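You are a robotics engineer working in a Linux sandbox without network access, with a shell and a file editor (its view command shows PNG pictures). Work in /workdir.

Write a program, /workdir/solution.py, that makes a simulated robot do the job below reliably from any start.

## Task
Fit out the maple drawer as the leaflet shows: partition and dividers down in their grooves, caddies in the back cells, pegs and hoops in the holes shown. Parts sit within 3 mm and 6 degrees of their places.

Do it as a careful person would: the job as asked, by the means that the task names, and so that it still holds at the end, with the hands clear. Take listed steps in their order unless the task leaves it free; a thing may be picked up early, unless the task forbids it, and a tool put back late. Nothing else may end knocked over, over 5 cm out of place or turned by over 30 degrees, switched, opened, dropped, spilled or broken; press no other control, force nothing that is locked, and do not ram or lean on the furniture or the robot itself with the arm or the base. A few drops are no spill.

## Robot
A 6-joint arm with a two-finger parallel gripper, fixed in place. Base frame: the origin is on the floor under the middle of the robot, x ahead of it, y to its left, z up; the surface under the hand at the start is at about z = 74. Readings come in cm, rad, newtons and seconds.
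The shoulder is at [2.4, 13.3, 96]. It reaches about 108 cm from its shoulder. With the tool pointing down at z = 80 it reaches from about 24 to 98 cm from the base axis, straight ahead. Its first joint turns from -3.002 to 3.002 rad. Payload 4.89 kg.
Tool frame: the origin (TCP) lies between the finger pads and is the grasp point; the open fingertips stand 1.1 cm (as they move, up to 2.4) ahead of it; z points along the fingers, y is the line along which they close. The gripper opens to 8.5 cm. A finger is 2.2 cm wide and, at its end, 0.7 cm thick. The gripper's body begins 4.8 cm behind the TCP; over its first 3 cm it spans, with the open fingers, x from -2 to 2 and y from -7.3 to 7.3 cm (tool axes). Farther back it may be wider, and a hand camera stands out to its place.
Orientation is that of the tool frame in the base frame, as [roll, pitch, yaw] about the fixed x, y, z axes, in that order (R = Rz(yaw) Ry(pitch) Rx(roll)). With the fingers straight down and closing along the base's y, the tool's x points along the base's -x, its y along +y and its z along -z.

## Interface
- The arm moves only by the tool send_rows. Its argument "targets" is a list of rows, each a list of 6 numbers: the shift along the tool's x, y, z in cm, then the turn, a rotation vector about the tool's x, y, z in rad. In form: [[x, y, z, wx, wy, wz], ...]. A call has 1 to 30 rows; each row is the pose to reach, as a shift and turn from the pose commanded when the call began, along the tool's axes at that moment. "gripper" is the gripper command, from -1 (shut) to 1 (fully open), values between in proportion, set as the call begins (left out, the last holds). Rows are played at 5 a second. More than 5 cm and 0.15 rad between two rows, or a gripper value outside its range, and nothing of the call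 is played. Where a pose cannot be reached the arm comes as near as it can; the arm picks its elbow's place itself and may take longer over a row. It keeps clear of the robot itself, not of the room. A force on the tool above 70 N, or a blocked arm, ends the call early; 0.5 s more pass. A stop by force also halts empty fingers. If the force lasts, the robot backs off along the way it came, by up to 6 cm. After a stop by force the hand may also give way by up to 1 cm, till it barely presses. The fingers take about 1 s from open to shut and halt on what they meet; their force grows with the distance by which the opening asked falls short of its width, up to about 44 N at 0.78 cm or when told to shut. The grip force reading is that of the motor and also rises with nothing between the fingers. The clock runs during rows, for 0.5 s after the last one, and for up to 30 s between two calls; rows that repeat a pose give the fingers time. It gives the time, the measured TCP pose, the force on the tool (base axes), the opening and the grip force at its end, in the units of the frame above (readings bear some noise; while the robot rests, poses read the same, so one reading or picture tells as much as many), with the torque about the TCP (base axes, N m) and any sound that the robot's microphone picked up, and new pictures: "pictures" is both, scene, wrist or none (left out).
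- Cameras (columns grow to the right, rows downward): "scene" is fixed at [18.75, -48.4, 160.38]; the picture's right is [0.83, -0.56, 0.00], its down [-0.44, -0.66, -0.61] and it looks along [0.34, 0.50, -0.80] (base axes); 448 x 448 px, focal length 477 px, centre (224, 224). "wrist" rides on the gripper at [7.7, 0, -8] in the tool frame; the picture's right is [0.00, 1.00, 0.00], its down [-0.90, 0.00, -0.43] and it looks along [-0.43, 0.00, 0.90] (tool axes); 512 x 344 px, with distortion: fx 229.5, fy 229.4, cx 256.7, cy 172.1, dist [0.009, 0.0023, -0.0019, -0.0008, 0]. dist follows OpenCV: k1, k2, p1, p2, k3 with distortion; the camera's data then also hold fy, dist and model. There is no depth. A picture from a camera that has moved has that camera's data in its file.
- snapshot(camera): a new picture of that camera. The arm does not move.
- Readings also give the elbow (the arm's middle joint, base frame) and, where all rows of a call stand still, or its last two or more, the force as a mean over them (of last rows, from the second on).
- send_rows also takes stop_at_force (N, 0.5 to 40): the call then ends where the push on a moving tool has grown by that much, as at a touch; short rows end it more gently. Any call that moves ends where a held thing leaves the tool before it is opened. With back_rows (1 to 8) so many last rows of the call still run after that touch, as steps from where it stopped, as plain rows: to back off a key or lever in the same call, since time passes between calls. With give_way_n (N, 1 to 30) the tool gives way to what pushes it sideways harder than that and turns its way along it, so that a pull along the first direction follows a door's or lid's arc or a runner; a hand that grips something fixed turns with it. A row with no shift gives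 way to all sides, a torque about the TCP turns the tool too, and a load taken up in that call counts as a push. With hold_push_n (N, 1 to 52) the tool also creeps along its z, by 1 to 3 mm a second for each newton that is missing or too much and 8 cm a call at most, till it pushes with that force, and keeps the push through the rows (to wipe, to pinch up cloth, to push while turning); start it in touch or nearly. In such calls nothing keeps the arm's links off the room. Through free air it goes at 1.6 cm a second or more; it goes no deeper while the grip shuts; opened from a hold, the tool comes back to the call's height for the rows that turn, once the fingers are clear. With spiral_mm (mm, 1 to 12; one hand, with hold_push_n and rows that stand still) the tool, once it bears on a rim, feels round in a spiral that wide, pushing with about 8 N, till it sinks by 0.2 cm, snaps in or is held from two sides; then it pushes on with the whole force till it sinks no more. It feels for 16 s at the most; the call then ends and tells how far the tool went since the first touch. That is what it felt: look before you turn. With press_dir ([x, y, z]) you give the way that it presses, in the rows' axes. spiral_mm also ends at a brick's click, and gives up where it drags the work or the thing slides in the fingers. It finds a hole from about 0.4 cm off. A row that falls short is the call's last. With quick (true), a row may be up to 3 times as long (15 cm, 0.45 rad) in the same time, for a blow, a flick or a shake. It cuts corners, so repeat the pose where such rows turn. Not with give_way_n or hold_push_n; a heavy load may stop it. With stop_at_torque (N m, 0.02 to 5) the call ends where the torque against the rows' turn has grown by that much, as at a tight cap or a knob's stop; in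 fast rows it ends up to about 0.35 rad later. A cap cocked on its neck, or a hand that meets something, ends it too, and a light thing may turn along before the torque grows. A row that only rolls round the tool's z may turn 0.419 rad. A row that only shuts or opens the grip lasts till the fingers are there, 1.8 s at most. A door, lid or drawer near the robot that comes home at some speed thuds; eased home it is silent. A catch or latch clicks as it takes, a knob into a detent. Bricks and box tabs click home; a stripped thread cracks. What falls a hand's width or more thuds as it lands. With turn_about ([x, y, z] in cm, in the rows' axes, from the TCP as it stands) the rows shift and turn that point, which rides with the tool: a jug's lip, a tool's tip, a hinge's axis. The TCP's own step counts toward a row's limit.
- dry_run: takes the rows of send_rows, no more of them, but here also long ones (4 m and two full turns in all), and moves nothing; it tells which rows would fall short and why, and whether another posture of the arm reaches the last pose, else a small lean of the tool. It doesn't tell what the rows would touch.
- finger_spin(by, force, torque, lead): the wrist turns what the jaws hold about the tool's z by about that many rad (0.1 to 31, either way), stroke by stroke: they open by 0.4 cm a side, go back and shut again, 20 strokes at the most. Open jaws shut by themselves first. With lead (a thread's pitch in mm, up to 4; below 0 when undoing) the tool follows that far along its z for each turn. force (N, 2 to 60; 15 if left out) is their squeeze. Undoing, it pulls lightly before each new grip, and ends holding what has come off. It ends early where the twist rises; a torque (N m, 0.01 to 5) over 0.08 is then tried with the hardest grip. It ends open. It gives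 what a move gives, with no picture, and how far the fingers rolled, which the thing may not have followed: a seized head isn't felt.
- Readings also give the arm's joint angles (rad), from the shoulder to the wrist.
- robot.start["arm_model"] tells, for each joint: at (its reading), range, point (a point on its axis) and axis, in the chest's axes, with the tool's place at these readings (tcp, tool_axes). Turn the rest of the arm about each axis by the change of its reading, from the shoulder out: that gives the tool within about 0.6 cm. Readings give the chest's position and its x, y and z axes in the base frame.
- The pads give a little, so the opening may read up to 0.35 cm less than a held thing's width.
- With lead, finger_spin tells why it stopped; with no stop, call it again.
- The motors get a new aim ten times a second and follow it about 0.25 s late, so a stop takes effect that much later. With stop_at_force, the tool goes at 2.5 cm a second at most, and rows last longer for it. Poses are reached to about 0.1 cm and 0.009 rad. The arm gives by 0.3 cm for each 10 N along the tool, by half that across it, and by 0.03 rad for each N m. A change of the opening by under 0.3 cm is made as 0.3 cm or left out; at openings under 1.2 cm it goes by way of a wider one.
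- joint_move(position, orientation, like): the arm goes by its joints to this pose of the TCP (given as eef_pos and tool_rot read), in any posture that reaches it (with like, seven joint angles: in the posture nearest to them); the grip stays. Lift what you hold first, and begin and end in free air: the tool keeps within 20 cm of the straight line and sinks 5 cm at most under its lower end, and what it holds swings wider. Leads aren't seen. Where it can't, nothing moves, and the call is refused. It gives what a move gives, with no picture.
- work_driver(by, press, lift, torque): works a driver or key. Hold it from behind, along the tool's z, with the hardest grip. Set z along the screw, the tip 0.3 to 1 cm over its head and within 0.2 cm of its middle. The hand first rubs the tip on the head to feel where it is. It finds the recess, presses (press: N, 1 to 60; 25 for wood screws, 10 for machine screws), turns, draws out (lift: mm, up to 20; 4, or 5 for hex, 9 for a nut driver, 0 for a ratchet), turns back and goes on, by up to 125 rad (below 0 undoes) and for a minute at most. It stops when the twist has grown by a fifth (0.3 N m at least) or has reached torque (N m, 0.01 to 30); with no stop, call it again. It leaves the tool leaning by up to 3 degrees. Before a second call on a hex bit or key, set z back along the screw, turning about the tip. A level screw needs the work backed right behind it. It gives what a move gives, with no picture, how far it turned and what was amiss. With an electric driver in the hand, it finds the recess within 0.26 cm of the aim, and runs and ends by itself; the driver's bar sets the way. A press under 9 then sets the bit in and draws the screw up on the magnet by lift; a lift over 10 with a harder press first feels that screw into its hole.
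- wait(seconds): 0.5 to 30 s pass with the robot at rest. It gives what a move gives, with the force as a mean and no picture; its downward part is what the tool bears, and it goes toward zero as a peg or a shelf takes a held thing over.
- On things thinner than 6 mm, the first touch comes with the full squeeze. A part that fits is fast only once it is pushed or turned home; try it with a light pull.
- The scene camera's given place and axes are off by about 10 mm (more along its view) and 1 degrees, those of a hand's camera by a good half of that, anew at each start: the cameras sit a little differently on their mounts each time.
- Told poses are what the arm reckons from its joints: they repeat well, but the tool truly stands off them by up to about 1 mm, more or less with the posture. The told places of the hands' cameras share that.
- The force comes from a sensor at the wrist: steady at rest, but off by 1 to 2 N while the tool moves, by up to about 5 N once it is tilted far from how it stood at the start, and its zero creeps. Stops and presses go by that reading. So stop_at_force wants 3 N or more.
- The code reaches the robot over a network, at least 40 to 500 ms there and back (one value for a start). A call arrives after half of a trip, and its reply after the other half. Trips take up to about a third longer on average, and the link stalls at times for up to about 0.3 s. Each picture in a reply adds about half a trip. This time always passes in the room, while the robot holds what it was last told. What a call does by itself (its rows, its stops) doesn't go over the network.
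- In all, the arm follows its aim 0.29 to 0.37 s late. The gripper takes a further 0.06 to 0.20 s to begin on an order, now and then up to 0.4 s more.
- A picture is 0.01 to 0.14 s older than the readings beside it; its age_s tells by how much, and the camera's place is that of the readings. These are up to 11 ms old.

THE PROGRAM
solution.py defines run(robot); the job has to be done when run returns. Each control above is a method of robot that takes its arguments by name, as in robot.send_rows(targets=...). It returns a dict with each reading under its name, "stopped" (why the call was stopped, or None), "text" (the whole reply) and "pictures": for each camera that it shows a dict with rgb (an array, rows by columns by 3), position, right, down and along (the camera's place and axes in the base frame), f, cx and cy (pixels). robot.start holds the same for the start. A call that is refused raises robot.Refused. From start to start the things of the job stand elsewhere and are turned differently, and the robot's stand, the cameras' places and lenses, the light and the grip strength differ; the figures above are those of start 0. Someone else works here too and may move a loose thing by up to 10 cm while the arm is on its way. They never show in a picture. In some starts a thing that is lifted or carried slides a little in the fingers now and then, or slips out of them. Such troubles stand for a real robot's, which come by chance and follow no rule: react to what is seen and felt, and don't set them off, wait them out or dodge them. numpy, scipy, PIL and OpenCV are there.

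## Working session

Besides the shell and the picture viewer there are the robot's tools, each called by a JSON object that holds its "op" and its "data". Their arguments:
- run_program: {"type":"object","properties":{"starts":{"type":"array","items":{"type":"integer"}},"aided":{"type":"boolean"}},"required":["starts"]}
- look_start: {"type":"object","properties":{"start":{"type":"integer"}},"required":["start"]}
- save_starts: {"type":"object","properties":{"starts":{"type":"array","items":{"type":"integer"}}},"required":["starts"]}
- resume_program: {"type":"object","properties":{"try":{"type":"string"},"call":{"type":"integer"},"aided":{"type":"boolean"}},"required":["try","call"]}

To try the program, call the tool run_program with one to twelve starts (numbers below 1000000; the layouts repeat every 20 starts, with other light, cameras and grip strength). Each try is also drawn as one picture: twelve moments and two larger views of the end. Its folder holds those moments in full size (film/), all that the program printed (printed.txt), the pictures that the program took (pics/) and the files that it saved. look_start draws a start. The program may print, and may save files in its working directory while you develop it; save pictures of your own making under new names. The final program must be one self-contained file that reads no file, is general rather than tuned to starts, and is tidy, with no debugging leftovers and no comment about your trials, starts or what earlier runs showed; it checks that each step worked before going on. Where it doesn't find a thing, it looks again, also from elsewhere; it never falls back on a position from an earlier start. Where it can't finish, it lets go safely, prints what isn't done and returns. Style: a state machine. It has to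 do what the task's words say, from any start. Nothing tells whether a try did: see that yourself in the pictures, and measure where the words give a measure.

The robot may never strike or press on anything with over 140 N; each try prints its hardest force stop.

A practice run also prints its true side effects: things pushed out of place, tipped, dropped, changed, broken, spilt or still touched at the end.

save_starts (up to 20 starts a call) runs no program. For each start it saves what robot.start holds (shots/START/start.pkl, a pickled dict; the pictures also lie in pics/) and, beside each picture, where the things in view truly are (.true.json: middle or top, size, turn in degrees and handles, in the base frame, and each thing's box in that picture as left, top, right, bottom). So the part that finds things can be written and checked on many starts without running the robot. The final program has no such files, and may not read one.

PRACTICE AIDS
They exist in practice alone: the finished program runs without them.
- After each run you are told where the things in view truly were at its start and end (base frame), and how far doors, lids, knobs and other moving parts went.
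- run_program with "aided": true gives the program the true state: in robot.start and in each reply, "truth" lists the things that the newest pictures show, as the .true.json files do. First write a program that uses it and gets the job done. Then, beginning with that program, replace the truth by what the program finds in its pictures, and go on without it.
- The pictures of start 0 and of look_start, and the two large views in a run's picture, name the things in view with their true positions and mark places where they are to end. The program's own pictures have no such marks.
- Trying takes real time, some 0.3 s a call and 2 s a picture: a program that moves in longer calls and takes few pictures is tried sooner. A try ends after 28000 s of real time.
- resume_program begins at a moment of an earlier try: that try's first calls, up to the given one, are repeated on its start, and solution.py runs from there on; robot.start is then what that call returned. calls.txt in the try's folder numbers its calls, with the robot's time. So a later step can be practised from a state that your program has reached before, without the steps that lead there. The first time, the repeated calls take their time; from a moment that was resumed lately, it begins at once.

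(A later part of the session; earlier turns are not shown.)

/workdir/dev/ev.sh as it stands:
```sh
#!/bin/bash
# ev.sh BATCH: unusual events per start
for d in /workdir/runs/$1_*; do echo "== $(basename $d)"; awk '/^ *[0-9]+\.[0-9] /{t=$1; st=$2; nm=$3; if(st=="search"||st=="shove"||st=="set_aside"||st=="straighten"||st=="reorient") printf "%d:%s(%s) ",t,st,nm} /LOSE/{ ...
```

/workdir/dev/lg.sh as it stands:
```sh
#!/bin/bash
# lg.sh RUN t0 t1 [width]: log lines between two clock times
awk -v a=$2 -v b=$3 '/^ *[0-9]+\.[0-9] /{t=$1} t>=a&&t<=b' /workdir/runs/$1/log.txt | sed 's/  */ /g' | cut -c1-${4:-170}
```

{"op": "run_program", "data": {"starts": [176,177,178,179,180,181,182,183,184,185,186,187]}}

```text
start 176: the program ran to its end; ended at 564 s after 316 calls; force stops 0; side effects: none; picture: runs/025_start176/film.png
truly, at the start (base frame, cm): maple drawer box middle [56.9, 4.9, 78.3], turned -92.0 degrees; grooved partition middle [57.5, 31.1, 77.8], turned 0.0 degrees; long divider middle [57.5, 35.3, 77.6], turned 0.0 degrees; cross divider middle [57.5, 43.7, 77.6], turned 0.0 degrees; long divider middle [57.5, 39.5, 77.6], turned 0.0 degrees; cross divider middle [57.5, 47.9, 77.6], turned 0.0 degrees; plate peg middle [36.7, -10.4, 77.7], turned -41.0 degrees; plate peg middle [84.9, -25.0, 77.7], turned -84.0 degrees; plate peg middle [76.5, 2.4, 77.7], turned -109.0 degrees; plate peg middle [78.8, -19.5, 77.7], turned 5.0 degrees; lid hoop middle [61.0, -29.0, 79.1], turned -90.0 degrees; lid hoop middle [66.0, -29.0, 79.1], turned -90.0 degrees; lid hoop middle [71.0, -29.0, 79.1], turned -90.0 degrees; lift-out caddy middle [44.1, -23.1, 77.7], turned -86.0 degrees; lift-out caddy middle [45.2, -31.8, 77.7], turned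 73.0 degrees; lift-out caddy middle [48.4, -41.8, 77.7], turned -118.0 degrees
truly, at the end (base frame, cm): maple drawer box middle [56.9, 4.9, 78.3], turned -92.0 degrees; grooved partition middle [58.7, 4.4, 78.2], turned -2.0 degrees; long divider middle [59.0, 11.3, 78.0], turned -2.0 degrees; cross divider middle [63.6, 14.3, 78.0], turned 88.0 degrees; long divider middle [59.3, 17.7, 78.0], turned -2.0 degrees; cross divider middle [54.7, 14.8, 78.0], turned 88.0 degrees; plate peg middle [56.3, -7.2, 79.0], turned -25.0 degrees; plate peg middle [48.3, -6.9, 79.0], turned -59.0 degrees; plate peg middle [56.6, 1.3, 79.0], turned -40.0 degrees; plate peg middle [48.6, 1.6, 79.0], turned 7.0 degrees; lid hoop middle [64.4, -5.4, 79.8], turned -92.0 degrees; lid hoop middle [68.4, -5.6, 79.8], turned -92.0 degrees; lid hoop middle [60.4, -5.3, 79.8], turned -92.0 degrees; lift-out caddy middle [67.6, 7.6, 78.9], turned -92.0 degrees; lift-out caddy middle [67.8, 14.2, 78.9], turned 88.0 degrees; lift-out caddy middle [68.1, 20.6, 78.9], turned -92.0 degrees
All parts sit in their places.

start 177: the program ran to its end; ended at 588 s after 349 calls; force stops 0; side effects: none; picture: runs/025_start177/film.png
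truly, at the start (base frame, cm): maple drawer box middle [53.2, 9.9, 78.3], turned -91.0 degrees; grooved partition middle [52.5, 36.1, 77.8], turned 0.0 degrees; long divider middle [52.5, 40.3, 77.6], turned 0.0 degrees; cross divider middle [52.5, 48.7, 77.6], turned 0.0 degrees; long divider middle [52.5, 44.5, 77.6], turned 0.0 degrees; cross divider middle [52.5, 52.9, 77.6], turned 0.0 degrees; plate peg middle [73.8, -23.3, 77.7], turned -75.0 degrees; plate peg middle [36.8, -15.6, 77.7], turned -174.0 degrees; plate peg middle [42.0, -15.1, 77.7], turned 166.0 degrees; plate peg middle [46.8, -18.6, 77.7], turned 38.0 degrees; lid hoop middle [56.0, -24.0, 79.1], turned -90.0 degrees; lid hoop middle [61.0, -24.0, 79.1], turned -90.0 degrees; lid hoop middle [66.0, -24.0, 79.1], turned -90.0 degrees; lift-out caddy middle [38.1, -34.2, 77.7], turned -73.0 degrees; lift-out caddy middle [37.4, -24.7, 77.7], turned -108.0 degrees; lift-out caddy middle [60.9, -41.1, 77.7], turned -124.0 degrees
truly, at the end (base frame, cm): maple drawer box middle [53.2, 9.9, 78.3], turned -91.0 degrees; grooved partition middle [55.1, 9.4, 78.2], turned -1.0 degrees; long divider middle [55.3, 16.2, 78.0], turned 179.0 degrees; cross divider middle [59.7, 19.4, 78.0], turned 89.0 degrees; long divider middle [55.4, 22.6, 78.0], turned -1.0 degrees; cross divider middle [50.9, 19.5, 78.0], turned 89.0 degrees; plate peg middle [44.9, -2.2, 79.0], turned -66.0 degrees; plate peg middle [45.0, 6.4, 79.0], turned -178.0 degrees; plate peg middle [53.1, 6.2, 79.0], turned 133.0 degrees; plate peg middle [52.9, -2.3, 79.0], turned 113.0 degrees; lid hoop middle [56.9, -0.2, 79.8], turned -91.0 degrees; lid hoop middle [60.9, -0.3, 79.8], turned -91.0 degrees; lid hoop middle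 [64.9, -0.4, 79.8], turned -91.0 degrees; lift-out caddy middle [64.0, 19.4, 78.9], turned -91.0 degrees; lift-out caddy middle [63.9, 12.7, 78.9], turned -91.0 degrees; lift-out caddy middle [64.1, 25.9, 78.9], turned -91.0 degrees
All parts sit in their places.

start 178: the program ran to its end; ended at 615 s after 337 calls; force stops 0; side effects: none; picture: runs/025_start178/film.png
truly, at the start (base frame, cm): maple drawer box middle [71.6, 5.0, 78.3], turned -90.0 degrees; grooved partition middle [72.5, 31.1, 77.8], turned 0.0 degrees; long divider middle [72.5, 35.3, 77.6], turned 0.0 degrees; cross divider middle [72.5, 43.7, 77.6], turned 0.0 degrees; long divider middle [72.5, 39.5, 77.6], turned 0.0 degrees; cross divider middle [72.5, 47.9, 77.6], turned 0.0 degrees; plate peg middle [91.3, 11.7, 77.7], turned 116.0 degrees; plate peg middle [52.3, -9.7, 77.7], turned -150.0 degrees; plate peg middle [72.8, -45.2, 77.7], turned 149.0 degrees; plate peg middle [54.6, -41.3, 77.7], turned 134.0 degrees; lid hoop middle [76.0, -29.0, 79.1], turned -90.0 degrees; lid hoop middle [81.0, -29.0, 79.1], turned -90.0 degrees; lid hoop middle [86.0, -29.0, 79.1], turned -90.0 degrees; lift-out caddy middle [59.2, -21.1, 77.7], turned -85.0 degrees; lift-out caddy middle [60.6, -29.9, 77.7], turned -10.0 degrees; lift-out caddy middle [63.5, -42.9, 77.7], turned -78.0 degrees
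truly, at the end (base frame, cm): maple drawer box middle [71.6, 5.0, 78.3], turned -90.0 degrees; grooved partition middle [73.5, 4.6, 78.2], turned 0.0 degrees; long divider middle [73.5, 11.5, 78.0], turned 0.0 degrees; cross divider middle [77.9, 14.7, 78.0], turned 90.0 degrees; long divider middle [73.5, 17.9, 78.0], turned 0.0 degrees; cross divider middle [69.1, 14.7, 78.0], turned 90.0 degrees; plate peg middle [71.5, -7.2, 79.0], turned 136.0 degrees; plate peg middle [71.5, 1.4, 79.0], turned 157.0 degrees; plate peg middle [63.5, -7.2, 79.0], turned -176.0 degrees; plate peg middle [63.5, 1.4, 79.0], turned 170.0 degrees; lid hoop middle [79.5, -5.0, 79.8], turned -90.0 degrees; lid hoop middle [83.5, -5.0, 79.8], turned -90.0 degrees; lid hoop middle [75.5, -5.1, 79.8], turned -90.0 degrees; lift-out caddy middle [82.1, 8.1, 78.9], turned -90.0 degrees; lift-out caddy middle [82.1, 14.7, 78.9], turned -90.0 degrees; lift-out caddy middle [82.1, 21.1, 78.9], turned -90.0 degrees
All parts sit in their places.

start 179: the program ran to its end; ended at 1539 s after 635 calls; force stops 1, the hardest at 70 N; side effects: none; picture: runs/025_start179/film.png
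truly, at the start (base frame, cm): maple drawer box middle [50.5, 10.4, 78.3], turned -90.0 degrees; grooved partition middle [52.5, 36.1, 77.8], turned 0.0 degrees; long divider middle [52.5, 40.3, 77.6], turned 0.0 degrees; cross divider middle [52.5, 48.7, 77.6], turned 0.0 degrees; long divider middle [52.5, 44.5, 77.6], turned 0.0 degrees; cross divider middle [52.5, 52.9, 77.6], turned 0.0 degrees; plate peg middle [72.0, 5.3, 77.7], turned -151.0 degrees; plate peg middle [42.4, -18.6, 77.7], turned 60.0 degrees; plate peg middle [40.0, -24.7, 77.7], turned 149.0 degrees; plate peg middle [34.3, -27.8, 77.7], turned -132.0 degrees; lid hoop middle [56.0, -24.0, 79.1], turned -90.0 degrees; lid hoop middle [61.0, -24.0, 79.1], turned -90.0 degrees; lid hoop middle [66.0, -24.0, 79.1], turned -90.0 degrees; lift-out caddy middle [36.7, -17.0, 77.7], turned 2.0 degrees; lift-out caddy middle [38.8, -34.9, 77.7], turned 93.0 degrees; lift-out caddy middle [58.5, -41.3, 77.7], turned -51.0 degrees
truly, at the end (base frame, cm): maple drawer box middle [47.9, 6.3, 78.3], turned -87.0 degrees; grooved partition middle [49.7, 6.0, 78.2], turned 3.0 degrees; long divider middle [49.3, 12.9, 78.0], turned 3.0 degrees; cross divider middle [53.5, 16.4, 78.0], turned 93.0 degrees; long divider middle [49.0, 19.3, 78.0], turned 3.0 degrees; cross divider middle [44.8, 15.8, 78.0], turned 93.0 degrees; plate peg middle [40.5, -6.3, 79.0], turned 156.0 degrees; plate peg middle [48.0, 2.7, 79.0], turned -169.0 degrees; plate peg middle [48.5, -5.9, 79.0], turned 45.0 degrees; plate peg middle [40.0, 2.3, 79.0], turned -112.0 degrees; lid hoop middle [56.4, -3.2, 79.8], turned -87.0 degrees; lid hoop middle [60.3, -3.0, 79.8], turned -87.0 degrees; lid hoop middle [52.4,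 -3.5, 79.8], turned -87.0 degrees; lift-out caddy middle [58.1, 9.9, 78.9], turned 94.0 degrees; lift-out caddy middle [57.6, 16.5, 78.9], turned 94.0 degrees; lift-out caddy middle [57.3, 22.9, 78.9], turned -86.0 degrees
All parts sit in their places.

start 180: the program ran to its end; ended at 673 s after 401 calls; force stops 0; side effects: none; picture: runs/025_start180/film.png
truly, at the start (base frame, cm): maple drawer box middle [51.6, 15.0, 78.3], turned -90.0 degrees; grooved partition middle [52.5, 41.1, 77.8], turned 0.0 degrees; long divider middle [52.5, 45.3, 77.6], turned 0.0 degrees; cross divider middle [52.5, 53.7, 77.6], turned 0.0 degrees; long divider middle [52.5, 49.5, 77.6], turned 0.0 degrees; cross divider middle [52.5, 57.9, 77.6], turned 0.0 degrees; plate peg middle [32.7, 2.1, 77.7], turned -155.0 degrees; plate peg middle [74.6, -26.0, 77.7], turned 91.0 degrees; plate peg middle [69.8, -18.7, 77.7], turned -12.0 degrees; plate peg middle [57.9, -33.3, 75.0], turned -1.0 degrees; lid hoop middle [56.0, -19.0, 79.1], turned -90.0 degrees; lid hoop middle [61.0, -19.0, 79.1], turned -90.0 degrees; lid hoop middle [66.0, -19.0, 79.1], turned -90.0 degrees; lift-out caddy middle [37.9, -11.5, 77.7], turned -95.0 degrees; lift-out caddy middle [41.4, -18.9, 77.7], turned -89.0 degrees; lift-out caddy middle [42.2, -30.1, 77.7], turned -111.0 degrees
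truly, at the end (base frame, cm): maple drawer box middle [51.6, 15.0, 78.3], turned -90.0 degrees; grooved partition middle [53.6, 14.6, 78.2], turned 0.0 degrees; long divider middle [53.5, 21.5, 78.0], turned 0.0 degrees; cross divider middle [49.1, 24.6, 78.0], turned 90.0 degrees; long divider middle [53.5, 27.9, 78.0], turned 0.0 degrees; cross divider middle [57.9, 24.7, 78.0], turned 90.0 degrees; plate peg middle [51.5, 11.4, 79.0], turned -54.0 degrees; plate peg middle [43.5, 2.8, 79.0], turned 126.0 degrees; plate peg middle [51.5, 2.8, 79.0], turned -16.0 degrees; plate peg middle [43.5, 11.4, 79.0], turned -169.0 degrees; lid hoop middle [55.5, 4.9, 79.8], turned -90.0 degrees; lid hoop middle [59.5, 4.9, 79.8], turned -90.0 degrees; lid hoop middle [63.5, 4.9, 79.8], turned -90.0 degrees; lift-out caddy middle [62.2, 18.1, 78.9], turned -90.0 degrees; lift-out caddy middle [62.1, 24.6, 78.9], turned -90.0 degrees; lift-out caddy middle [62.1, 31.0, 78.9], turned -90.0 degrees
All parts sit in their places.

start 181: the program ran to its end; ended at 1249 s after 537 calls; force stops 0; side effects: none; picture: runs/025_start181/film.png
truly, at the start (base frame, cm): maple drawer box middle [51.6, 15.0, 78.3], turned -90.0 degrees; grooved partition middle [52.5, 41.1, 77.8], turned 0.0 degrees; long divider middle [52.5, 45.3, 77.6], turned 0.0 degrees; cross divider middle [52.5, 53.7, 77.6], turned 0.0 degrees; long divider middle [52.5, 49.5, 77.6], turned 0.0 degrees; cross divider middle [52.5, 57.9, 77.6], turned 0.0 degrees; plate peg middle [73.1, -14.6, 77.7], turned -115.0 degrees; plate peg middle [74.1, 2.4, 77.7], turned 128.0 degrees; plate peg middle [74.2, -5.2, 77.7], turned 55.0 degrees; plate peg middle [72.8, -10.2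, 77.7], turned -120.0 degrees; lid hoop middle [56.0, -19.0, 79.1], turned -90.0 degrees; lid hoop middle [61.0, -19.0, 79.1], turned -90.0 degrees; lid hoop middle [66.0, -19.0, 79.1], turned -90.0 degrees; lift-out caddy middle [56.3, -36.3, 77.7], turned -123.0 degrees; lift-out caddy middle [40.9, -16.7, 77.7], turned -99.0 degrees; lift-out caddy middle [37.7, -28.9, 77.7], turned 9.0 degrees
truly, at the end (base frame, cm): maple drawer box middle [51.6, 15.0, 78.3], turned -90.0 degrees; grooved partition middle [53.6, 14.6, 78.2], turned 0.0 degrees; long divider middle [53.6, 21.4, 78.0], turned 0.0 degrees; cross divider middle [57.9, 24.6, 78.0], turned 90.0 degrees; long divider middle [53.5, 27.9, 78.0], turned 0.0 degrees; cross divider middle [49.1, 24.7, 78.0], turned 90.0 degrees; plate peg middle [43.5, 2.8, 79.0], turned -109.0 degrees; plate peg middle [51.5, 11.4, 79.0], turned 70.0 degrees; plate peg middle [51.5, 2.8, 79.0], turned 107.0 degrees; plate peg middle [43.5, 11.4, 79.0], turned -56.0 degrees; lid hoop middle [55.5, 5.0, 79.8], turned -90.0 degrees; lid hoop middle [59.5, 5.0, 79.8], turned -90.0 degrees; lid hoop middle [63.5, 5.0, 79.8], turned -90.0 degrees; lift-out caddy middle [62.2, 18.1, 78.9], turned -90.0 degrees; lift-out caddy middle [62.4, 31.1, 78.9], turned 90.0 degrees; lift-out caddy middle [62.1, 24.6, 78.9], turned -90.0 degrees
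All parts sit in their places.

start 182: the program ran to its end; ended at 673 s after 339 calls; force stops 0; side effects: none; picture: runs/025_start182/film.png
truly, at the start (base frame, cm): maple drawer box middle [60.3, 9.6, 78.3], turned -90.0 degrees; grooved partition middle [62.5, 36.1, 77.8], turned 0.0 degrees; long divider middle [62.5, 40.3, 77.6], turned 0.0 degrees; cross divider middle [62.5, 48.7, 77.6], turned 0.0 degrees; long divider middle [62.5, 44.5, 77.6], turned 0.0 degrees; cross divider middle [62.5, 52.9, 77.6], turned 0.0 degrees; plate peg middle [42.7, -15.8, 77.7], turned 75.0 degrees; plate peg middle [46.9, -29.3, 77.7], turned -120.0 degrees; plate peg middle [76.2, -39.3, 77.7], turned -167.0 degrees; plate peg middle [87.6, -21.6, 77.7], turned -166.0 degrees; lid hoop middle [66.0, -24.0, 79.1], turned -90.0 degrees; lid hoop middle [71.0, -24.0, 79.1], turned -90.0 degrees; lid hoop middle [76.0, -24.0, 79.1], turned -90.0 degrees; lift-out caddy middle [51.1, -18.1, 77.7], turned 68.0 degrees; lift-out caddy middle [65.8, -42.2, 77.7], turned -3.0 degrees; lift-out caddy middle [51.1, -40.8, 77.7], turned -3.0 degrees
truly, at the end (base frame, cm): maple drawer box middle [60.3, 9.6, 78.3], turned -90.0 degrees; grooved partition middle [62.3, 9.2, 78.2], turned 0.0 degrees; long divider middle [62.2, 16.1, 78.0], turned 0.0 degrees; cross divider middle [66.6, 19.2, 78.0], turned 90.0 degrees; long divider middle [62.2, 22.5, 78.0], turned 0.0 degrees; cross divider middle [57.8, 19.3, 78.0], turned 90.0 degrees; plate peg middle [60.3, 6.0, 79.0], turned 64.0 degrees; plate peg middle [60.3, -2.6, 79.0], turned -44.0 degrees; plate peg middle [52.3, -2.6, 79.0], turned -142.0 degrees; plate peg middle [52.3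, 6.0, 79.0], turned -157.0 degrees; lid hoop middle [64.3, -0.4, 79.8], turned 91.0 degrees; lid hoop middle [72.3, -0.4, 79.8], turned -90.0 degrees; lid hoop middle [68.3, -0.4, 79.8], turned -90.0 degrees; lift-out caddy middle [70.9, 12.7, 78.9], turned 90.0 degrees; lift-out caddy middle [70.8, 19.2, 78.9], turned 90.0 degrees; lift-out caddy middle [70.9, 25.8, 78.9], turned 90.0 degrees
All parts sit in their places.

start 183: the program ran to its end; ended at 677 s after 370 calls; force stops 0; side effects: none; picture: runs/025_start183/film.png
truly, at the start (base frame, cm): maple drawer box middle [54.6, 9.3, 78.3], turned -90.0 degrees; grooved partition middle [57.5, 36.1, 77.8], turned 0.0 degrees; long divider middle [57.5, 40.3, 77.6], turned 0.0 degrees; cross divider middle [57.5, 48.7, 77.6], turned 0.0 degrees; long divider middle [57.5, 44.5, 77.6], turned 0.0 degrees; cross divider middle [57.5, 52.9, 77.6], turned 0.0 degrees; plate peg middle [78.1, -9.4, 77.7], turned 46.0 degrees; plate peg middle [50.9, -36.0, 77.7], turned 10.0 degrees; plate peg middle [40.2, -35.5, 77.7], turned 47.0 degrees; plate peg middle [74.4, -4.7, 77.7], turned -41.0 degrees; lid hoop middle [61.0, -24.0, 79.1], turned -90.0 degrees; lid hoop middle [66.0, -24.0, 79.1], turned -90.0 degrees; lid hoop middle [71.0, -24.0, 79.1], turned -90.0 degrees; lift-out caddy middle [47.5, -17.3, 77.7], turned -82.0 degrees; lift-out caddy middle [44.9, -26.8, 77.7], turned -168.0 degrees; lift-out caddy middle [68.6, -39.6, 77.7], turned -142.0 degrees
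truly, at the end (base frame, cm): maple drawer box middle [54.6, 9.3, 78.3], turned -90.0 degrees; grooved partition middle [56.5, 8.9, 78.2], turned 0.0 degrees; long divider middle [56.5, 15.8, 78.0], turned 0.0 degrees; cross divider middle [60.8, 19.0, 78.0], turned 90.0 degrees; long divider middle [56.4, 22.2, 78.0], turned 0.0 degrees; cross divider middle [52.1, 19.0, 78.0], turned 90.0 degrees; plate peg middle [54.6, -2.9, 79.0], turned 37.0 degrees; plate peg middle [46.6, -2.9, 79.0], turned 47.0 degrees; plate peg middle [46.6, 5.7, 79.0], turned 73.0 degrees; plate peg middle [54.6, 5.8, 79.0], turned 21.0 degrees; lid hoop middle [62.6, -0.7, 79.8], turned -90.0 degrees; lid hoop middle [66.6, -0.7, 79.8], turned -90.0 degrees; lid hoop middle [58.6, -0.7, 79.8], turned -90.0 degrees; lift-out caddy middle [65.3, 12.5, 78.9], turned -90.0 degrees; lift-out caddy middle [65.2, 19.0, 78.9], turned -90.0 degrees; lift-out caddy middle [65.1, 25.5, 78.9], turned -90.0 degrees
All parts sit in their places.

start 184: the program ran to its end; ended at 557 s after 327 calls; force stops 0; side effects: none; picture: runs/025_start184/film.png
truly, at the start (base frame, cm): maple drawer box middle [71.6, 5.0, 78.3], turned -90.0 degrees; grooved partition middle [72.5, 31.1, 77.8], turned 0.0 degrees; long divider middle [72.5, 35.3, 77.6], turned 0.0 degrees; cross divider middle [72.5, 43.7, 77.6], turned 0.0 degrees; long divider middle [72.5, 39.5, 77.6], turned 0.0 degrees; cross divider middle [72.5, 47.9, 77.6], turned 0.0 degrees; plate peg middle [99.4, -26.5, 77.7], turned 162.0 degrees; plate peg middle [63.9, -46.9, 77.7], turned 26.0 degrees; plate peg middle [56.8, -32.6, 77.7], turned -89.0 degrees; plate peg middle [67.2, -19.5, 77.7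], turned 139.0 degrees; lid hoop middle [76.0, -29.0, 79.1], turned -90.0 degrees; lid hoop middle [81.0, -29.0, 79.1], turned -90.0 degrees; lid hoop middle [86.0, -29.0, 79.1], turned -90.0 degrees; lift-out caddy middle [58.5, -24.2, 77.7], turned 103.0 degrees; lift-out caddy middle [82.9, -47.2, 77.7], turned -110.0 degrees; lift-out caddy middle [60.9, -39.6, 77.7], turned 52.0 degrees
truly, at the end (base frame, cm): maple drawer box middle [71.6, 5.0, 78.3], turned -90.0 degrees; grooved partition middle [73.5, 4.6, 78.2], turned 0.0 degrees; long divider middle [73.5, 11.5, 78.0], turned 0.0 degrees; cross divider middle [77.9, 14.7, 78.0], turned 90.0 degrees; long divider middle [73.5, 17.9, 78.0], turned 0.0 degrees; cross divider middle [69.1, 14.7, 78.0], turned 90.0 degrees; plate peg middle [63.5, 1.4, 79.0], turned 167.0 degrees; plate peg middle [63.5, -7.2, 79.0], turned 54.0 degrees; plate peg middle [71.5, -7.2, 79.0], turned -73.0 degrees; plate peg middle [71.5, 1.4, 79.0], turned 157.0 degrees; lid hoop middle [79.5, -5.0, 79.8], turned -90.0 degrees; lid hoop middle [83.5, -5.1, 79.8], turned -90.0 degrees; lid hoop middle [75.5, -5.0, 79.8], turned -90.0 degrees; lift-out caddy middle [82.2, 8.1, 78.9], turned 90.0 degrees; lift-out caddy middle [82.2, 21.2, 78.9], turned -90.0 degrees; lift-out caddy middle [82.2, 14.6, 78.9], turned 90.0 degrees
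All parts sit in their places.

start 185: the program ran to its end; ended at 652 s after 333 calls; force stops 0; side effects: none; picture: runs/025_start185/film.png
truly, at the start (base frame, cm): maple drawer box middle [65.6, 20.3, 78.3], turned -92.0 degrees; grooved partition middle [67.5, 46.1, 77.8], turned 0.0 degrees; long divider middle [67.5, 50.3, 77.6], turned 0.0 degrees; cross divider middle [67.5, 58.7, 77.6], turned 0.0 degrees; long divider middle [67.5, 54.5, 77.6], turned 0.0 degrees; cross divider middle [67.5, 62.9, 77.6], turned 0.0 degrees; plate peg middle [49.2, -13.6, 77.7], turned 124.0 degrees; plate peg middle [86.4, -16.0, 77.7], turned 6.0 degrees; plate peg middle [71.2, -28.6, 77.7], turned 96.0 degrees; plate peg middle [72.5, -35.3, 77.7], turned -17.0 degrees; lid hoop middle [71.0, -14.0, 79.1], turned -90.0 degrees; lid hoop middle [76.0, -14.0, 79.1], turned -90.0 degrees; lid hoop middle [81.0, -14.0, 79.1], turned -90.0 degrees; lift-out caddy middle [53.0, -6.4, 77.7], turned -96.0 degrees; lift-out caddy middle [57.0, -18.3, 77.7], turned -101.0 degrees; lift-out caddy middle [53.3, -35.1, 77.7], turned 23.0 degrees
truly, at the end (base frame, cm): maple drawer box middle [65.6, 20.3, 78.3], turned -92.0 degrees; grooved partition middle [67.4, 19.9, 78.2], turned -2.0 degrees; long divider middle [67.7, 26.8, 78.0], turned -2.0 degrees; cross divider middle [72.2, 29.9, 78.0], turned 88.0 degrees; long divider middle [67.9, 33.2, 78.0], turned -2.0 degrees; cross divider middle [63.4, 30.1, 78.0], turned 88.0 degrees; plate peg middle [65.4, 16.7, 79.0], turned -158.0 degrees; plate peg middle [65.0, 8.1, 79.0], turned 2.0 degrees; plate peg middle [57.4, 17.0, 79.0], turned 118.0 degrees; plate peg middle [57.1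, 8.4, 79.0], turned 12.0 degrees; lid hoop middle [73.1, 10.0, 79.8], turned -92.0 degrees; lid hoop middle [77.1, 9.9, 79.8], turned -92.0 degrees; lid hoop middle [69.1, 10.1, 79.8], turned -92.0 degrees; lift-out caddy middle [76.2, 23.1, 78.9], turned -92.0 degrees; lift-out caddy middle [76.5, 29.7, 78.9], turned -92.0 degrees; lift-out caddy middle [76.7, 36.1, 78.9], turned 88.0 degrees
All parts sit in their places.

start 186: the program ran to its end; ended at 588 s after 327 calls; force stops 0; side effects: none; picture: runs/025_start186/film.png
truly, at the start (base frame, cm): maple drawer box middle [59.4, 9.5, 78.3], turned -90.0 degrees; grooved partition middle [57.5, 36.1, 77.8], turned 0.0 degrees; long divider middle [57.5, 40.3, 77.6], turned 0.0 degrees; cross divider middle [57.5, 48.7, 77.6], turned 0.0 degrees; long divider middle [57.5, 44.5, 77.6], turned 0.0 degrees; cross divider middle [57.5, 52.9, 77.6], turned 0.0 degrees; plate peg middle [78.8, -14.7, 77.7], turned -10.0 degrees; plate peg middle [38.1, -23.6, 77.7], turned -32.0 degrees; plate peg middle [39.8, -38.7, 77.7], turned -52.0 degrees; plate peg middle [83.1, -16.1, 77.7], turned 91.0 degrees; lid hoop middle [61.0, -24.0, 79.1], turned -90.0 degrees; lid hoop middle [66.0, -24.0, 79.1], turned -90.0 degrees; lid hoop middle [71.0, -24.0, 79.1], turned -90.0 degrees; lift-out caddy middle [45.0, -17.2, 77.7], turned -79.0 degrees; lift-out caddy middle [46.7, -26.7, 77.7], turned -74.0 degrees; lift-out caddy middle [47.1, -38.6, 77.7], turned 158.0 degrees
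truly, at the end (base frame, cm): maple drawer box middle [59.4, 9.5, 78.3], turned -90.0 degrees; grooved partition middle [61.3, 9.1, 78.2], turned 0.0 degrees; long divider middle [61.3, 15.9, 78.0], turned -1.0 degrees; cross divider middle [65.7, 19.1, 78.0], turned 89.0 degrees; long divider middle [61.4, 22.3, 78.0], turned 0.0 degrees; cross divider middle [57.0, 19.1, 78.0], turned 90.0 degrees; plate peg middle [59.3, 5.9, 79.0], turned -75.0 degrees; plate peg middle [51.3, 6.0, 79.0], turned 0.0 degrees; plate peg middle [51.2, -2.7, 79.0], turned -10.0 degrees; plate peg middle [59.2, -2.7, 79.0], turned 156.0 degrees; lid hoop middle [63.2, -0.6, 79.8], turned -90.0 degrees; lid hoop middle [67.2, -0.7, 79.8], turned -90.0 degrees; lid hoop middle [71.2, -0.7, 79.8], turned -90.0 degrees; lift-out caddy middle [70.1, 12.5, 78.9], turned -91.0 degrees; lift-out caddy middle [70.0, 18.9, 78.9], turned -91.0 degrees; lift-out caddy middle [70.1, 25.5, 78.9], turned 89.0 degrees
All parts sit in their places.

start 187: the program ran to its end; ended at 588 s after 336 calls; force stops 0; side effects: none; picture: runs/025_start187/film.png
truly, at the start (base frame, cm): maple drawer box middle [61.6, 10.0, 78.3], turned -90.0 degrees; grooved partition middle [62.5, 36.1, 77.8], turned 0.0 degrees; long divider middle [62.5, 40.3, 77.6], turned 0.0 degrees; cross divider middle [62.5, 48.7, 77.6], turned 0.0 degrees; long divider middle [62.5, 44.5, 77.6], turned 0.0 degrees; cross divider middle [62.5, 52.9, 77.6], turned 0.0 degrees; plate peg middle [71.6, -35.2, 77.7], turned -167.0 degrees; plate peg middle [88.3, -21.4, 77.7], turned -12.0 degrees; plate peg middle [82.2, -5.9, 77.7], turned -56.0 degrees; plate peg middle [81.6, -10.8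, 77.7], turned 127.0 degrees; lid hoop middle [66.0, -24.0, 79.1], turned -90.0 degrees; lid hoop middle [71.0, -24.0, 79.1], turned -90.0 degrees; lid hoop middle [76.0, -24.0, 79.1], turned -90.0 degrees; lift-out caddy middle [49.6, -18.3, 77.7], turned -34.0 degrees; lift-out caddy middle [65.1, -43.2, 77.7], turned -88.0 degrees; lift-out caddy middle [47.4, -34.5, 77.7], turned 80.0 degrees
truly, at the end (base frame, cm): maple drawer box middle [61.6, 10.0, 78.3], turned -90.0 degrees; grooved partition middle [63.4, 9.6, 78.2], turned 0.0 degrees; long divider middle [63.4, 16.5, 78.0], turned 0.0 degrees; cross divider middle [67.9, 19.7, 78.0], turned 90.0 degrees; long divider middle [63.5, 22.9, 78.0], turned 0.0 degrees; cross divider middle [59.0, 19.6, 78.0], turned 90.0 degrees; plate peg middle [53.5, -2.2, 79.0], turned -138.0 degrees; plate peg middle [53.5, 6.4, 79.0], turned 5.0 degrees; plate peg middle [61.5, 6.4, 79.0], turned -15.0 degrees; plate peg middle [61.5, -2.2, 79.0], turned 115.0 degrees; lid hoop middle [69.5, -0.1, 79.8], turned -90.0 degrees; lid hoop middle [73.5, -0.1, 79.8], turned -90.0 degrees; lid hoop middle [65.5, 0.0, 79.8], turned -90.0 degrees; lift-out caddy middle [72.1, 13.0, 78.9], turned -90.0 degrees; lift-out caddy middle [72.1, 19.7, 78.9], turned -90.0 degrees; lift-out caddy middle [72.2, 26.1, 78.9], turned 90.0 degrees
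All parts sit in their places.
```

```bash
cd /workdir; cp -r src dev/src_025; dev/ev.sh 025; grep -c Traceback runs/025_*/log.txt; grep -c BAD dev/g25.txt
```

```text
== 025_start176

== 025_start177
[LOSE in carry slip] 113:search(long) 
== 025_start178

== 025_start179
229:straighten(cross) 302:straighten(cross) [LOSE in release] 749:search(peg) 818:set_aside(peg) 942:set_aside(peg) 1048:set_aside(peg) 1153:set_aside(peg) [LOSE in grasp] 1233:search(peg) 1438:set_aside(peg) 
== 025_start180

== 025_start181
[LOSE in carry slip] 273:search(caddy) 353:set_aside(caddy) [LOSE in grasp] 466:search(caddy) [LOSE in approach] 497:search(caddy) [LOSE in grasp] 544:search(caddy) [LOSE in grasp] 595:search(caddy) [LOSE in approach] 626:search(caddy) [LOSE in grasp] 676:search(caddy) [LOSE in approach] 707:search(caddy) [LOSE in grasp] 754:search(caddy) [LOSE in grasp] 804:search(caddy) 855:set_aside(caddy) 
== 025_start182
[LOSE in carry slip] 414:search(hoop) 
== 025_start183
192:straighten(cross) 
== 025_start184

== 025_start185

== 025_start186
229:straighten(cross) 
== 025_start187
[LOSE in grasp] 263:search(caddy) 
runs/025_start176/log.txt:0
runs/025_start177/log.txt:0
runs/025_start178/log.txt:0
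runs/025_start179/log.txt:0
runs/025_start180/log.txt:0
runs/025_start181/log.txt:0
runs/025_start182/log.txt:0
runs/025_start183/log.txt:0
runs/025_start184/log.txt:0
runs/025_start185/log.txt:0
runs/025_start186/log.txt:0
runs/025_start187/log.txt:0
0
```

View /workdir/runs/025_start179/film.png

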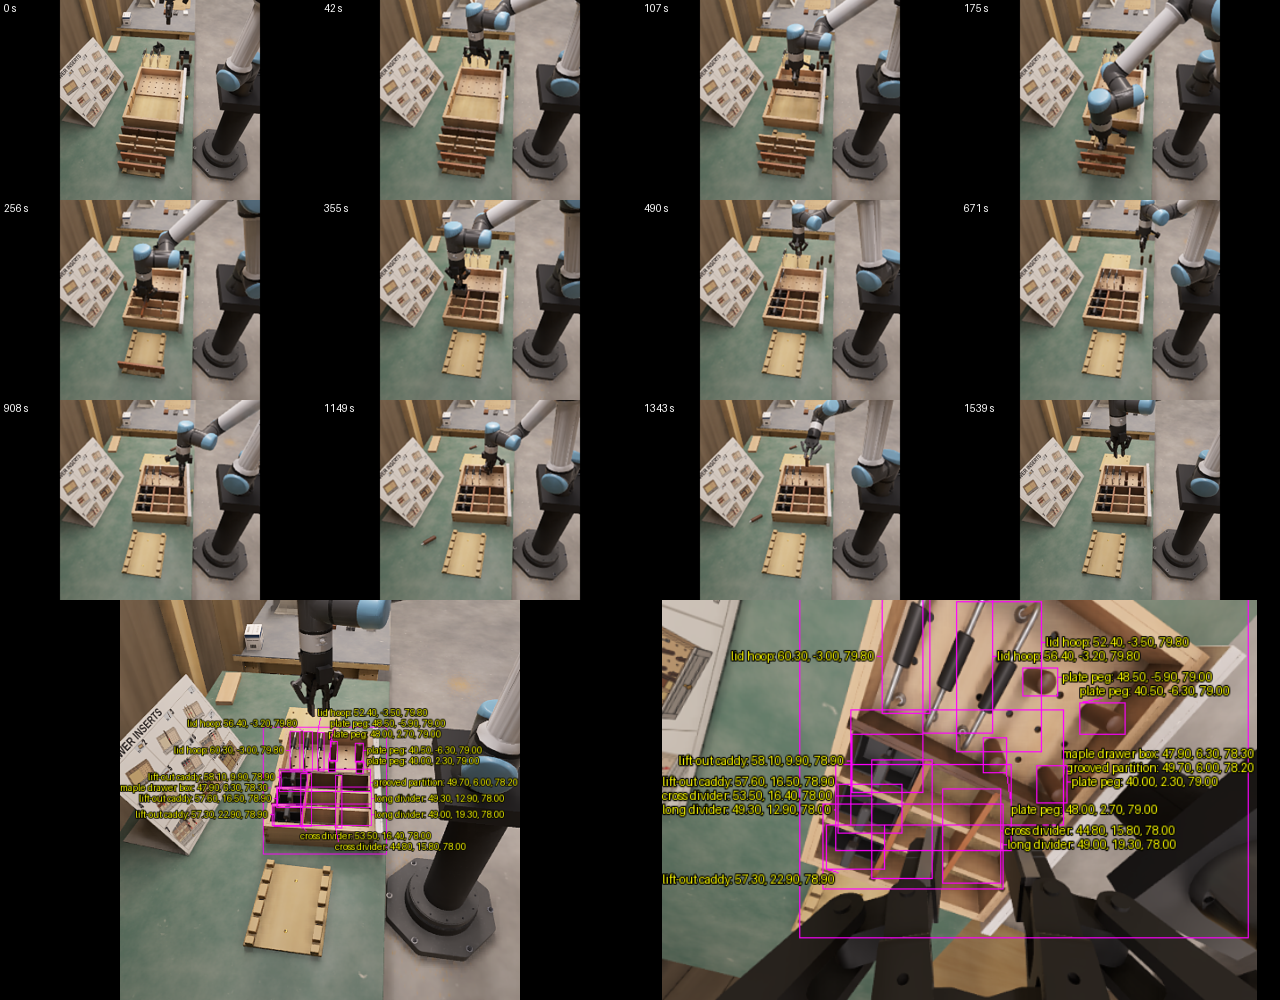

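```bash
cd /workdir; dev/lg.sh 025_start179 40 125 150 | head -60; grep -n "force" runs/025_start179/calls.txt | grep -v stop_at | head
```

```text
 53.0 choose [52.9 -5.42 90.8 ] w 8.51
 chose 0
 chose 1 [52.41 36.17 77.76] [-0. -0. 1.] True
 53.0 approach partition [52.9 -5.42 90.8 ] w 8.51
 plan cost 0.30 grip [ 0. 0. -0.02] lean 0.00 open 3.2 roll 0.43
 track partition sup 0.84 col 0.82 n 137 step [-0.02 0.01 -0.01] 0.002 err [0. 0. 0.]
 89.2 grasp partition [52.4 36.16 87.34] w 3.2
 at pick [ 0.01 0.02 0.06 2.24 -0.85 -1.3 ] 
 track partition sup 0.83 col 0.78 n 99 step [-0. 0.01 -0.01] 0.001 err [0. 0. 0.]
 closed 1.2 step [ 0.01 0.03 0.07 0. -0. -0. ]
 96.8 carry partition [52.4 36.16 80.8 ] w 1.2
 101.6 align partition [52.38 10.06 91.11] w 1.2
 held partition *0.76 [ 0. 0.02 0. -0.03] 0.56 [ 0.17 0.02 -0. -0.37] 0.74 [-0. 0.03 0.12 -0.08] err [0. 0. 0.]
 drawer edges [-0.06 0.03 -1.23] sup 0.89 n 166 [23] [ 0.05 -0.02 0.84]
 off [-0.05 -0.04 -2.53] [-1.57 -1.77 -0.31]
 held partition *0.67 [-0. 0.03 0. -0.21] 0.49 [ 0.2 0.03 -0. -0.46] 0.70 [-0. 0.03 0.11 0.23] err [0. 0. 0.]
 drawer edges [-0.06 0.05 -1.55] sup 0.85 n 118 [22] [ 0.06 -0.03 1.66]
 off [ 0.03 -0. -0.05] [-1.53 -1.56 -0.29]
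 105.4 insert partition [52.3 10.02 88.63] w 1.2
 down -0.07 [0.07 0.01] [-0.8 0. 0.8] [0.03, -0.17, 0.03] stopped in row 14: the force on the tool changed b
 113.9 centre partition [52.41 10.02 81.21] w 1.2
 drawer edges [ 0. -0.04 0.11] sup 0.72 n 19 [13] [-0.03 0.04 0.03]
 centre 0.06
 drawer edges [ 0. -0.05 -0.13] sup 0.72 n 19 [13] [ 0. 0.04 -0.02]
 centre 0.06
 drawer edges [-0. -0.08 0.61] sup 0.80 n 20 [15] [ 0. 0.03 -1.07]
 centre -0.06
 drawer edges [ 0. -0. 0.77] sup 0.72 n 20 [13] [-0. 0.04 -0.45]
 centre 0.05
 121.8 release partition [52.37 10.01 81.24] w 1.2
 drawer edges [-0.05 -0.02 -0.21] sup 0.87 n 170 [22] [0.05 0.03 0.63]
 sits partition sup 0.84 col 0.71 [ 0.03 -0.05 0.04]
```

```bash
cd /workdir; dev/lg.sh 025_start179 700 1100 170 | grep -v "drawer edges\|track board\|track leaflet\|sits\| or sup" | head -150
```

```text
 704.1 grasp peg [ 34.24 -27.71 88.31] w 3.91
 at pick [-0.03 -0.02 0.04 -1.45 -4.65 1.54] 
 track peg sup 0.86 col 0.83 n 90 step [-0.01 0. -0.01] 0.001 err [0. 0. 0.]
 pin 0.0 -2.0
 closed 2.0 step [-0.03 -0.02 0.05 -0. -0.01 0. ]
 711.9 carry peg [ 34.26 -27.63 81.79] w 2.0
 717.2 align peg [42.29 -1.74 92.83] w 2.0
 held peg *0.72 [-0. 0.01 -0. -0.53] 0.60 [ 0.05 0.01 -0.01 -0.67] 0.72 [ 0. 0.02 0.04 -0.54] err [0. 0. 0.]
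 off [-0.01 -0.03 -7.62] [3.61 1.9 0.53]
 held peg *0.62 [-0. 0.01 0. -0.23] 0.63 [-0.06 0.01 0.01 0.26] 0.63 [ 0. 0.01 0.03 -0.46] err [0. 0. 0.]
 off [-0.05 0. 0. ] [3.63 2.13 1.23]
 721.5 insert peg [42.34 -1.77 85.21] w 2.0
 down 0.85 [ 0.04 -0.02] [-0.2 0. 0.3] [0.02, -0.02, -0.03] stopped in row 7: the force on the tool changed by
 searched -0.18 [ 0.27 -0.03] [-1.08 0.48 7.65] [0.14, 0.08, -0.02] 
 down -0.18 [ 0.27 -0.04] [ 0.1 -0.3 0.2] [0.04, 0.0, -0.04] stopped in row 2: the force on the tool changed by
 745.5 centre peg [42.54 -1.78 82.93] w 1.96
 745.5 release peg [42.54 -1.78 82.93] w 1.96
 LOSE [42.61 -1.13 83.55] stopped in row 2: the force on the tool passed its limit at 70 N (the readings are from after the stop); the commanded pose is now the measured 
 749.3 search peg [42.61 -1.13 83.55] w 3.61
 find peg True 0.74,0.86/0.0* 0.72,0.83/0.0* 0.72,0.83/0.0* 0.62,0.78/0.0*
 find peg True 0.72,0.83/0.0* 0.72,0.83/0.0* 0.62,0.78/0.0* 0.59,0.79/0.0*
 find peg True 0.61,0.79/0.0* 0.61,0.78/0.0* 0.54,0.87/0.0* 0.41,0.75/0.0*
 find peg True 0.54,0.87/0.0*
 771.3 choose peg [ 46.6 -0.01 100.74] w 3.61
 chose 0
 chose 1 [43.73 -0.46 77.26] [-1. -0. -0.04] False [39.55 -1.03 77.17] [-1. -0. -0.] False [49.03 -9.53 77.29] [-1. -0. 0.01] False [43.5 -8.98 77.21] [-1. -0. 0.] False
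 chose 2 [43.73 -0.46 77.26] [-1. -0. -0.04] True [39.55 -1.03 77.17] [-1. -0. -0.] False [49.03 -9.53 77.29] [-1. -0. 0.01] True [43.5 -8.98 77.21] [-1. -0. 0.] True
 771.3 approach peg [ 46.6 -0.01 100.74] w 3.61
 plan cost 3.75 grip [-1.9 0. -3.5] lean 0.04 open 3.9699999999999998 roll 2.29
 track peg sup 0.74 col 0.78 n 91 step [-0.03 0. 0.16] 0.051 err [0. 0. 0.]
 pin 3.2 -5.0
 804.6 grasp peg [44.42 -0.02 85.64] w 4.0
 at pick [-0.02 -0. 0. 3.57 1.09 3.92] 
 track peg sup 0.58 col 0.51 n 89 step [ 0.02 0. -0.01] 0.000 err [0. 0. 0.]
 pin 3.1 -6.0
 closed 2.0 step [-0. 0. 0.02 0. 0. 0. ]
 813.2 carry peg [44.04 -0.31 79.13] w 2.0
 818.9 set_aside peg [ 47.28 -43.74 86.76] w 1.96
 held peg *0.59 [-0.02 -0.03 0.05 5.42] 0.58 [ 0.04 -0.03 0. 0.41] 0.59 [ 0. -0.03 0.07 -0.53] 0.59 [-0.02 -0.03 0. 17.22] err [0. 0. 0.]
 held peg *0.62 [ 0.02 0.01 -0.01 -4.7 ] 0.64 [ 0.03 0.01 -0.01 -0.8 ] 0.64 [ 0. 0.01 0.07 -0.73] 0.64 [ 0.02 0. -0.09 16.15] err [0. 0. 0.]
 aside -0.07 [-1. -0. -0.01] [-0.2 0.9 0.9] stopped in row 8: the force on the tool changed by
 track peg sup 0.73 col 0.86 n 265 step [-0.06 0.08 0.04] 0.023 err [0. 0. 0.]
 pin 2.4 -4.0
 852.6 choose peg [ 45.61 -48.22 98.98] w 2.92
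 852.6 review peg [ 45.61 -48.22 98.98] w 2.92
 track peg sup 0.69 col 0.81 n 341 step [ 0. 0.01 -0.02] 0.003 err [0. 0. 0.]
 pin 5.9 -7.0
 track peg sup 0.59 col 0.80 n 300 step [ 0.04 -0.02 -0.09] 0.011 err [0. 0. 0.]
 pin 0.9 1.6
 track peg sup 0.56 col 0.86 n 324 step [ 0.09 0.07 -0.07] 0.044 err [0. 0. 0.]
 pin -8.0 1.3
 find peg True 0.59,0.83/0.0* 0.59,0.83/0.0* 0.50,0.88/0.0*
 873.6 choose peg [47.71 1.53 99.1 ] w 2.92
 chose 0
 chose 1 [39.33 -1.71 77.09] [-1. 0. 0.03] False [49.07 -9.55 77.24] [-1. -0. 0.] False [43.5 -8.97 77.2 ] [-1. 0. 0.] False
 chose 2 [39.33 -1.71 77.09] [-1. 0. 0.03] True [49.07 -9.55 77.24] [-1. -0. 0.] True [43.5 -8.97 77.2 ] [-1. 0. 0.] True
 873.6 approach peg [47.71 1.53 99.1 ] w 2.92
 plan cost 7.94 grip [-1.03 -0.59 -3.74] lean 0.03 open 8.35 roll 2.58
 track peg sup 0.58 col 0.52 n 73 step [ 0. 0.02 -0.02] 0.009 err [0. 0. 0.]
 pin 1.3 -5.0
 907.9 approach peg [39.88 -1.91 84.64] w 8.33
 plan cost 7.15 grip [-1.03 -0.3 -3.88] lean 0.26 open 8.5 roll -0.28
 track peg sup 0.65 col 0.64 n 74 step [-0. -0. -0.03] 0.012 err [0. 0. 0.]
 pin 2.6 -6.0
 925.5 grasp peg [41.47 -2.24 84.27] w 8.33
 at pick [ 0. -0.02 0.03 -0.56 -3.16 -4.25] 
 track peg sup 0.60 col 0.78 n 25 step [-0. 0. -0.01] 0.006 err [0. 0. 0.]
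 closed 7.52 step [ 0. -0.02 0.03 -0. -0. -0. ]
 936.4 carry peg [40.09 -1.73 78.14] w 7.52
 942.3 set_aside peg [ 63.36 -44.28 87.41] w 7.52
 held peg *0.84 [ 0.05 -0.02 0. 0.01] 0.83 [ 0.08 -0.01 -0.04 0.01] 0.85 [ 0.06 -0.02 -0.02 0.01] 0.87 [ 0.19 -0.05 0. -199.96] err [0. 0. 0.]
 held peg *0.85 [ 0.03 0.02 -0.06 0.01] 0.85 [ 0.03 0.02 -0.05 0.01] 0.83 [ 0.06 0.03 -0.09 0.01] 0.88 [ 0.19 0.02 -0.12 -199.94] err [0. 0. 0.]
 aside -0.04 [-0.97 -0.26 0. ] [0.6 0.2 0.4] stopped in row 8: the force on the tool changed by
 track peg sup 0.75 col 0.91 n 255 step [ 0.14 -0.12 -0.05] 0.008 err [0. 0. 0.]
 pin 2.9 -4.0
 978.8 choose peg [ 67.39 -44.06 98.96] w 8.49
 978.8 review peg [ 67.39 -44.06 98.96] w 8.49
 track peg sup 0.69 col 0.78 n 341 step [-0. 0. -0.] 0.002 err [0. 0. 0.]
 pin 7.0 -8.0
 track peg sup 0.58 col 0.73 n 322 step [-0.03 0.03 -0.01] 0.009 err [0. 0. 0.]
 pin 3.7 1.8
1000.3 choose peg [40.55 -5.92 99.09] w 8.49
 chose 0
 chose 1 [49.04 -9.53 77.2 ] [-1. 0. 0.01] False [43.5 -8.97 77.21] [-1. -0. 0.] False
 chose 2 [49.04 -9.53 77.2 ] [-1. 0. 0.01] False [43.5 -8.97 77.21] [-1. -0. 0.] True
1000.3 approach peg [40.55 -5.92 99.09] w 8.49
 plan cost 6.29 grip [-1.84 0. -3.97] lean 0.25 open 3.0700000000000003 roll -0.99
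 track peg sup 0.61 col 0.77 n 88 step [-0.01 -0. 0.01] 0.001 err [0. 0. 0.]
 pin 4.9 -5.0
1031.7 grasp peg [44.9 -8.03 85.31] w 2.99
 at pick [ 0.01 -0.04 -0.02 1.05 0.43 2.11] 
 track peg sup 0.62 col 0.09 n 87 step [-0.01 -0. 0.01] 0.015 err [0. 0. 0.]
 pin 4.1 -5.0
 closed 1.96 step [-0.02 -0.05 0.02 0. 0.02 0.01]
1042.4 carry peg [43.56 -8.89 79.04] w 1.96
1048.8 set_aside peg [71.02 41.09 89.59] w 1.96
 held peg *0.48 [-0.02 0.05 0.01 2.17] 0.41 [ 0.1 0.04 -0.06 -0.5 ] 0.47 [-0.04 0.06 0.06 -0.51] 0.47 [-0.01 0.05 -0.01 4.6 ] err [0. 0. 0.]
 held peg *0.49 [ 0.01 -0.01 -0.01 3.25] 0.42 [ 0.1 -0.02 -0.06 -0.39] 0.44 [-0.03 -0. 0.06 -0.48] 0.53 [ 0.29 -0. 0.09 -111.56] err [0. 0. 0.]
 aside -0.07 [-1. 0. 0.] [0.4 0.1 1.3] stopped in row 8: the force on the tool changed by
 track peg sup 0.73 col 0.87 n 267 step [ 0.1 0.02 -0.06] 0.007 err [0. 0. 0.]
 pin -0.4 -4.0
1084.5 choose peg [72.49 45.18 99.02] w 2.97
1084.5 review peg [72.49 45.18 99.02] w 2.97
 track peg sup 0.63 col 0.77 n 313 step [ 0.01 -0.01 -0.02] 0.010 err [0. 0. 0.]
 pin -2.7 -0.6
```

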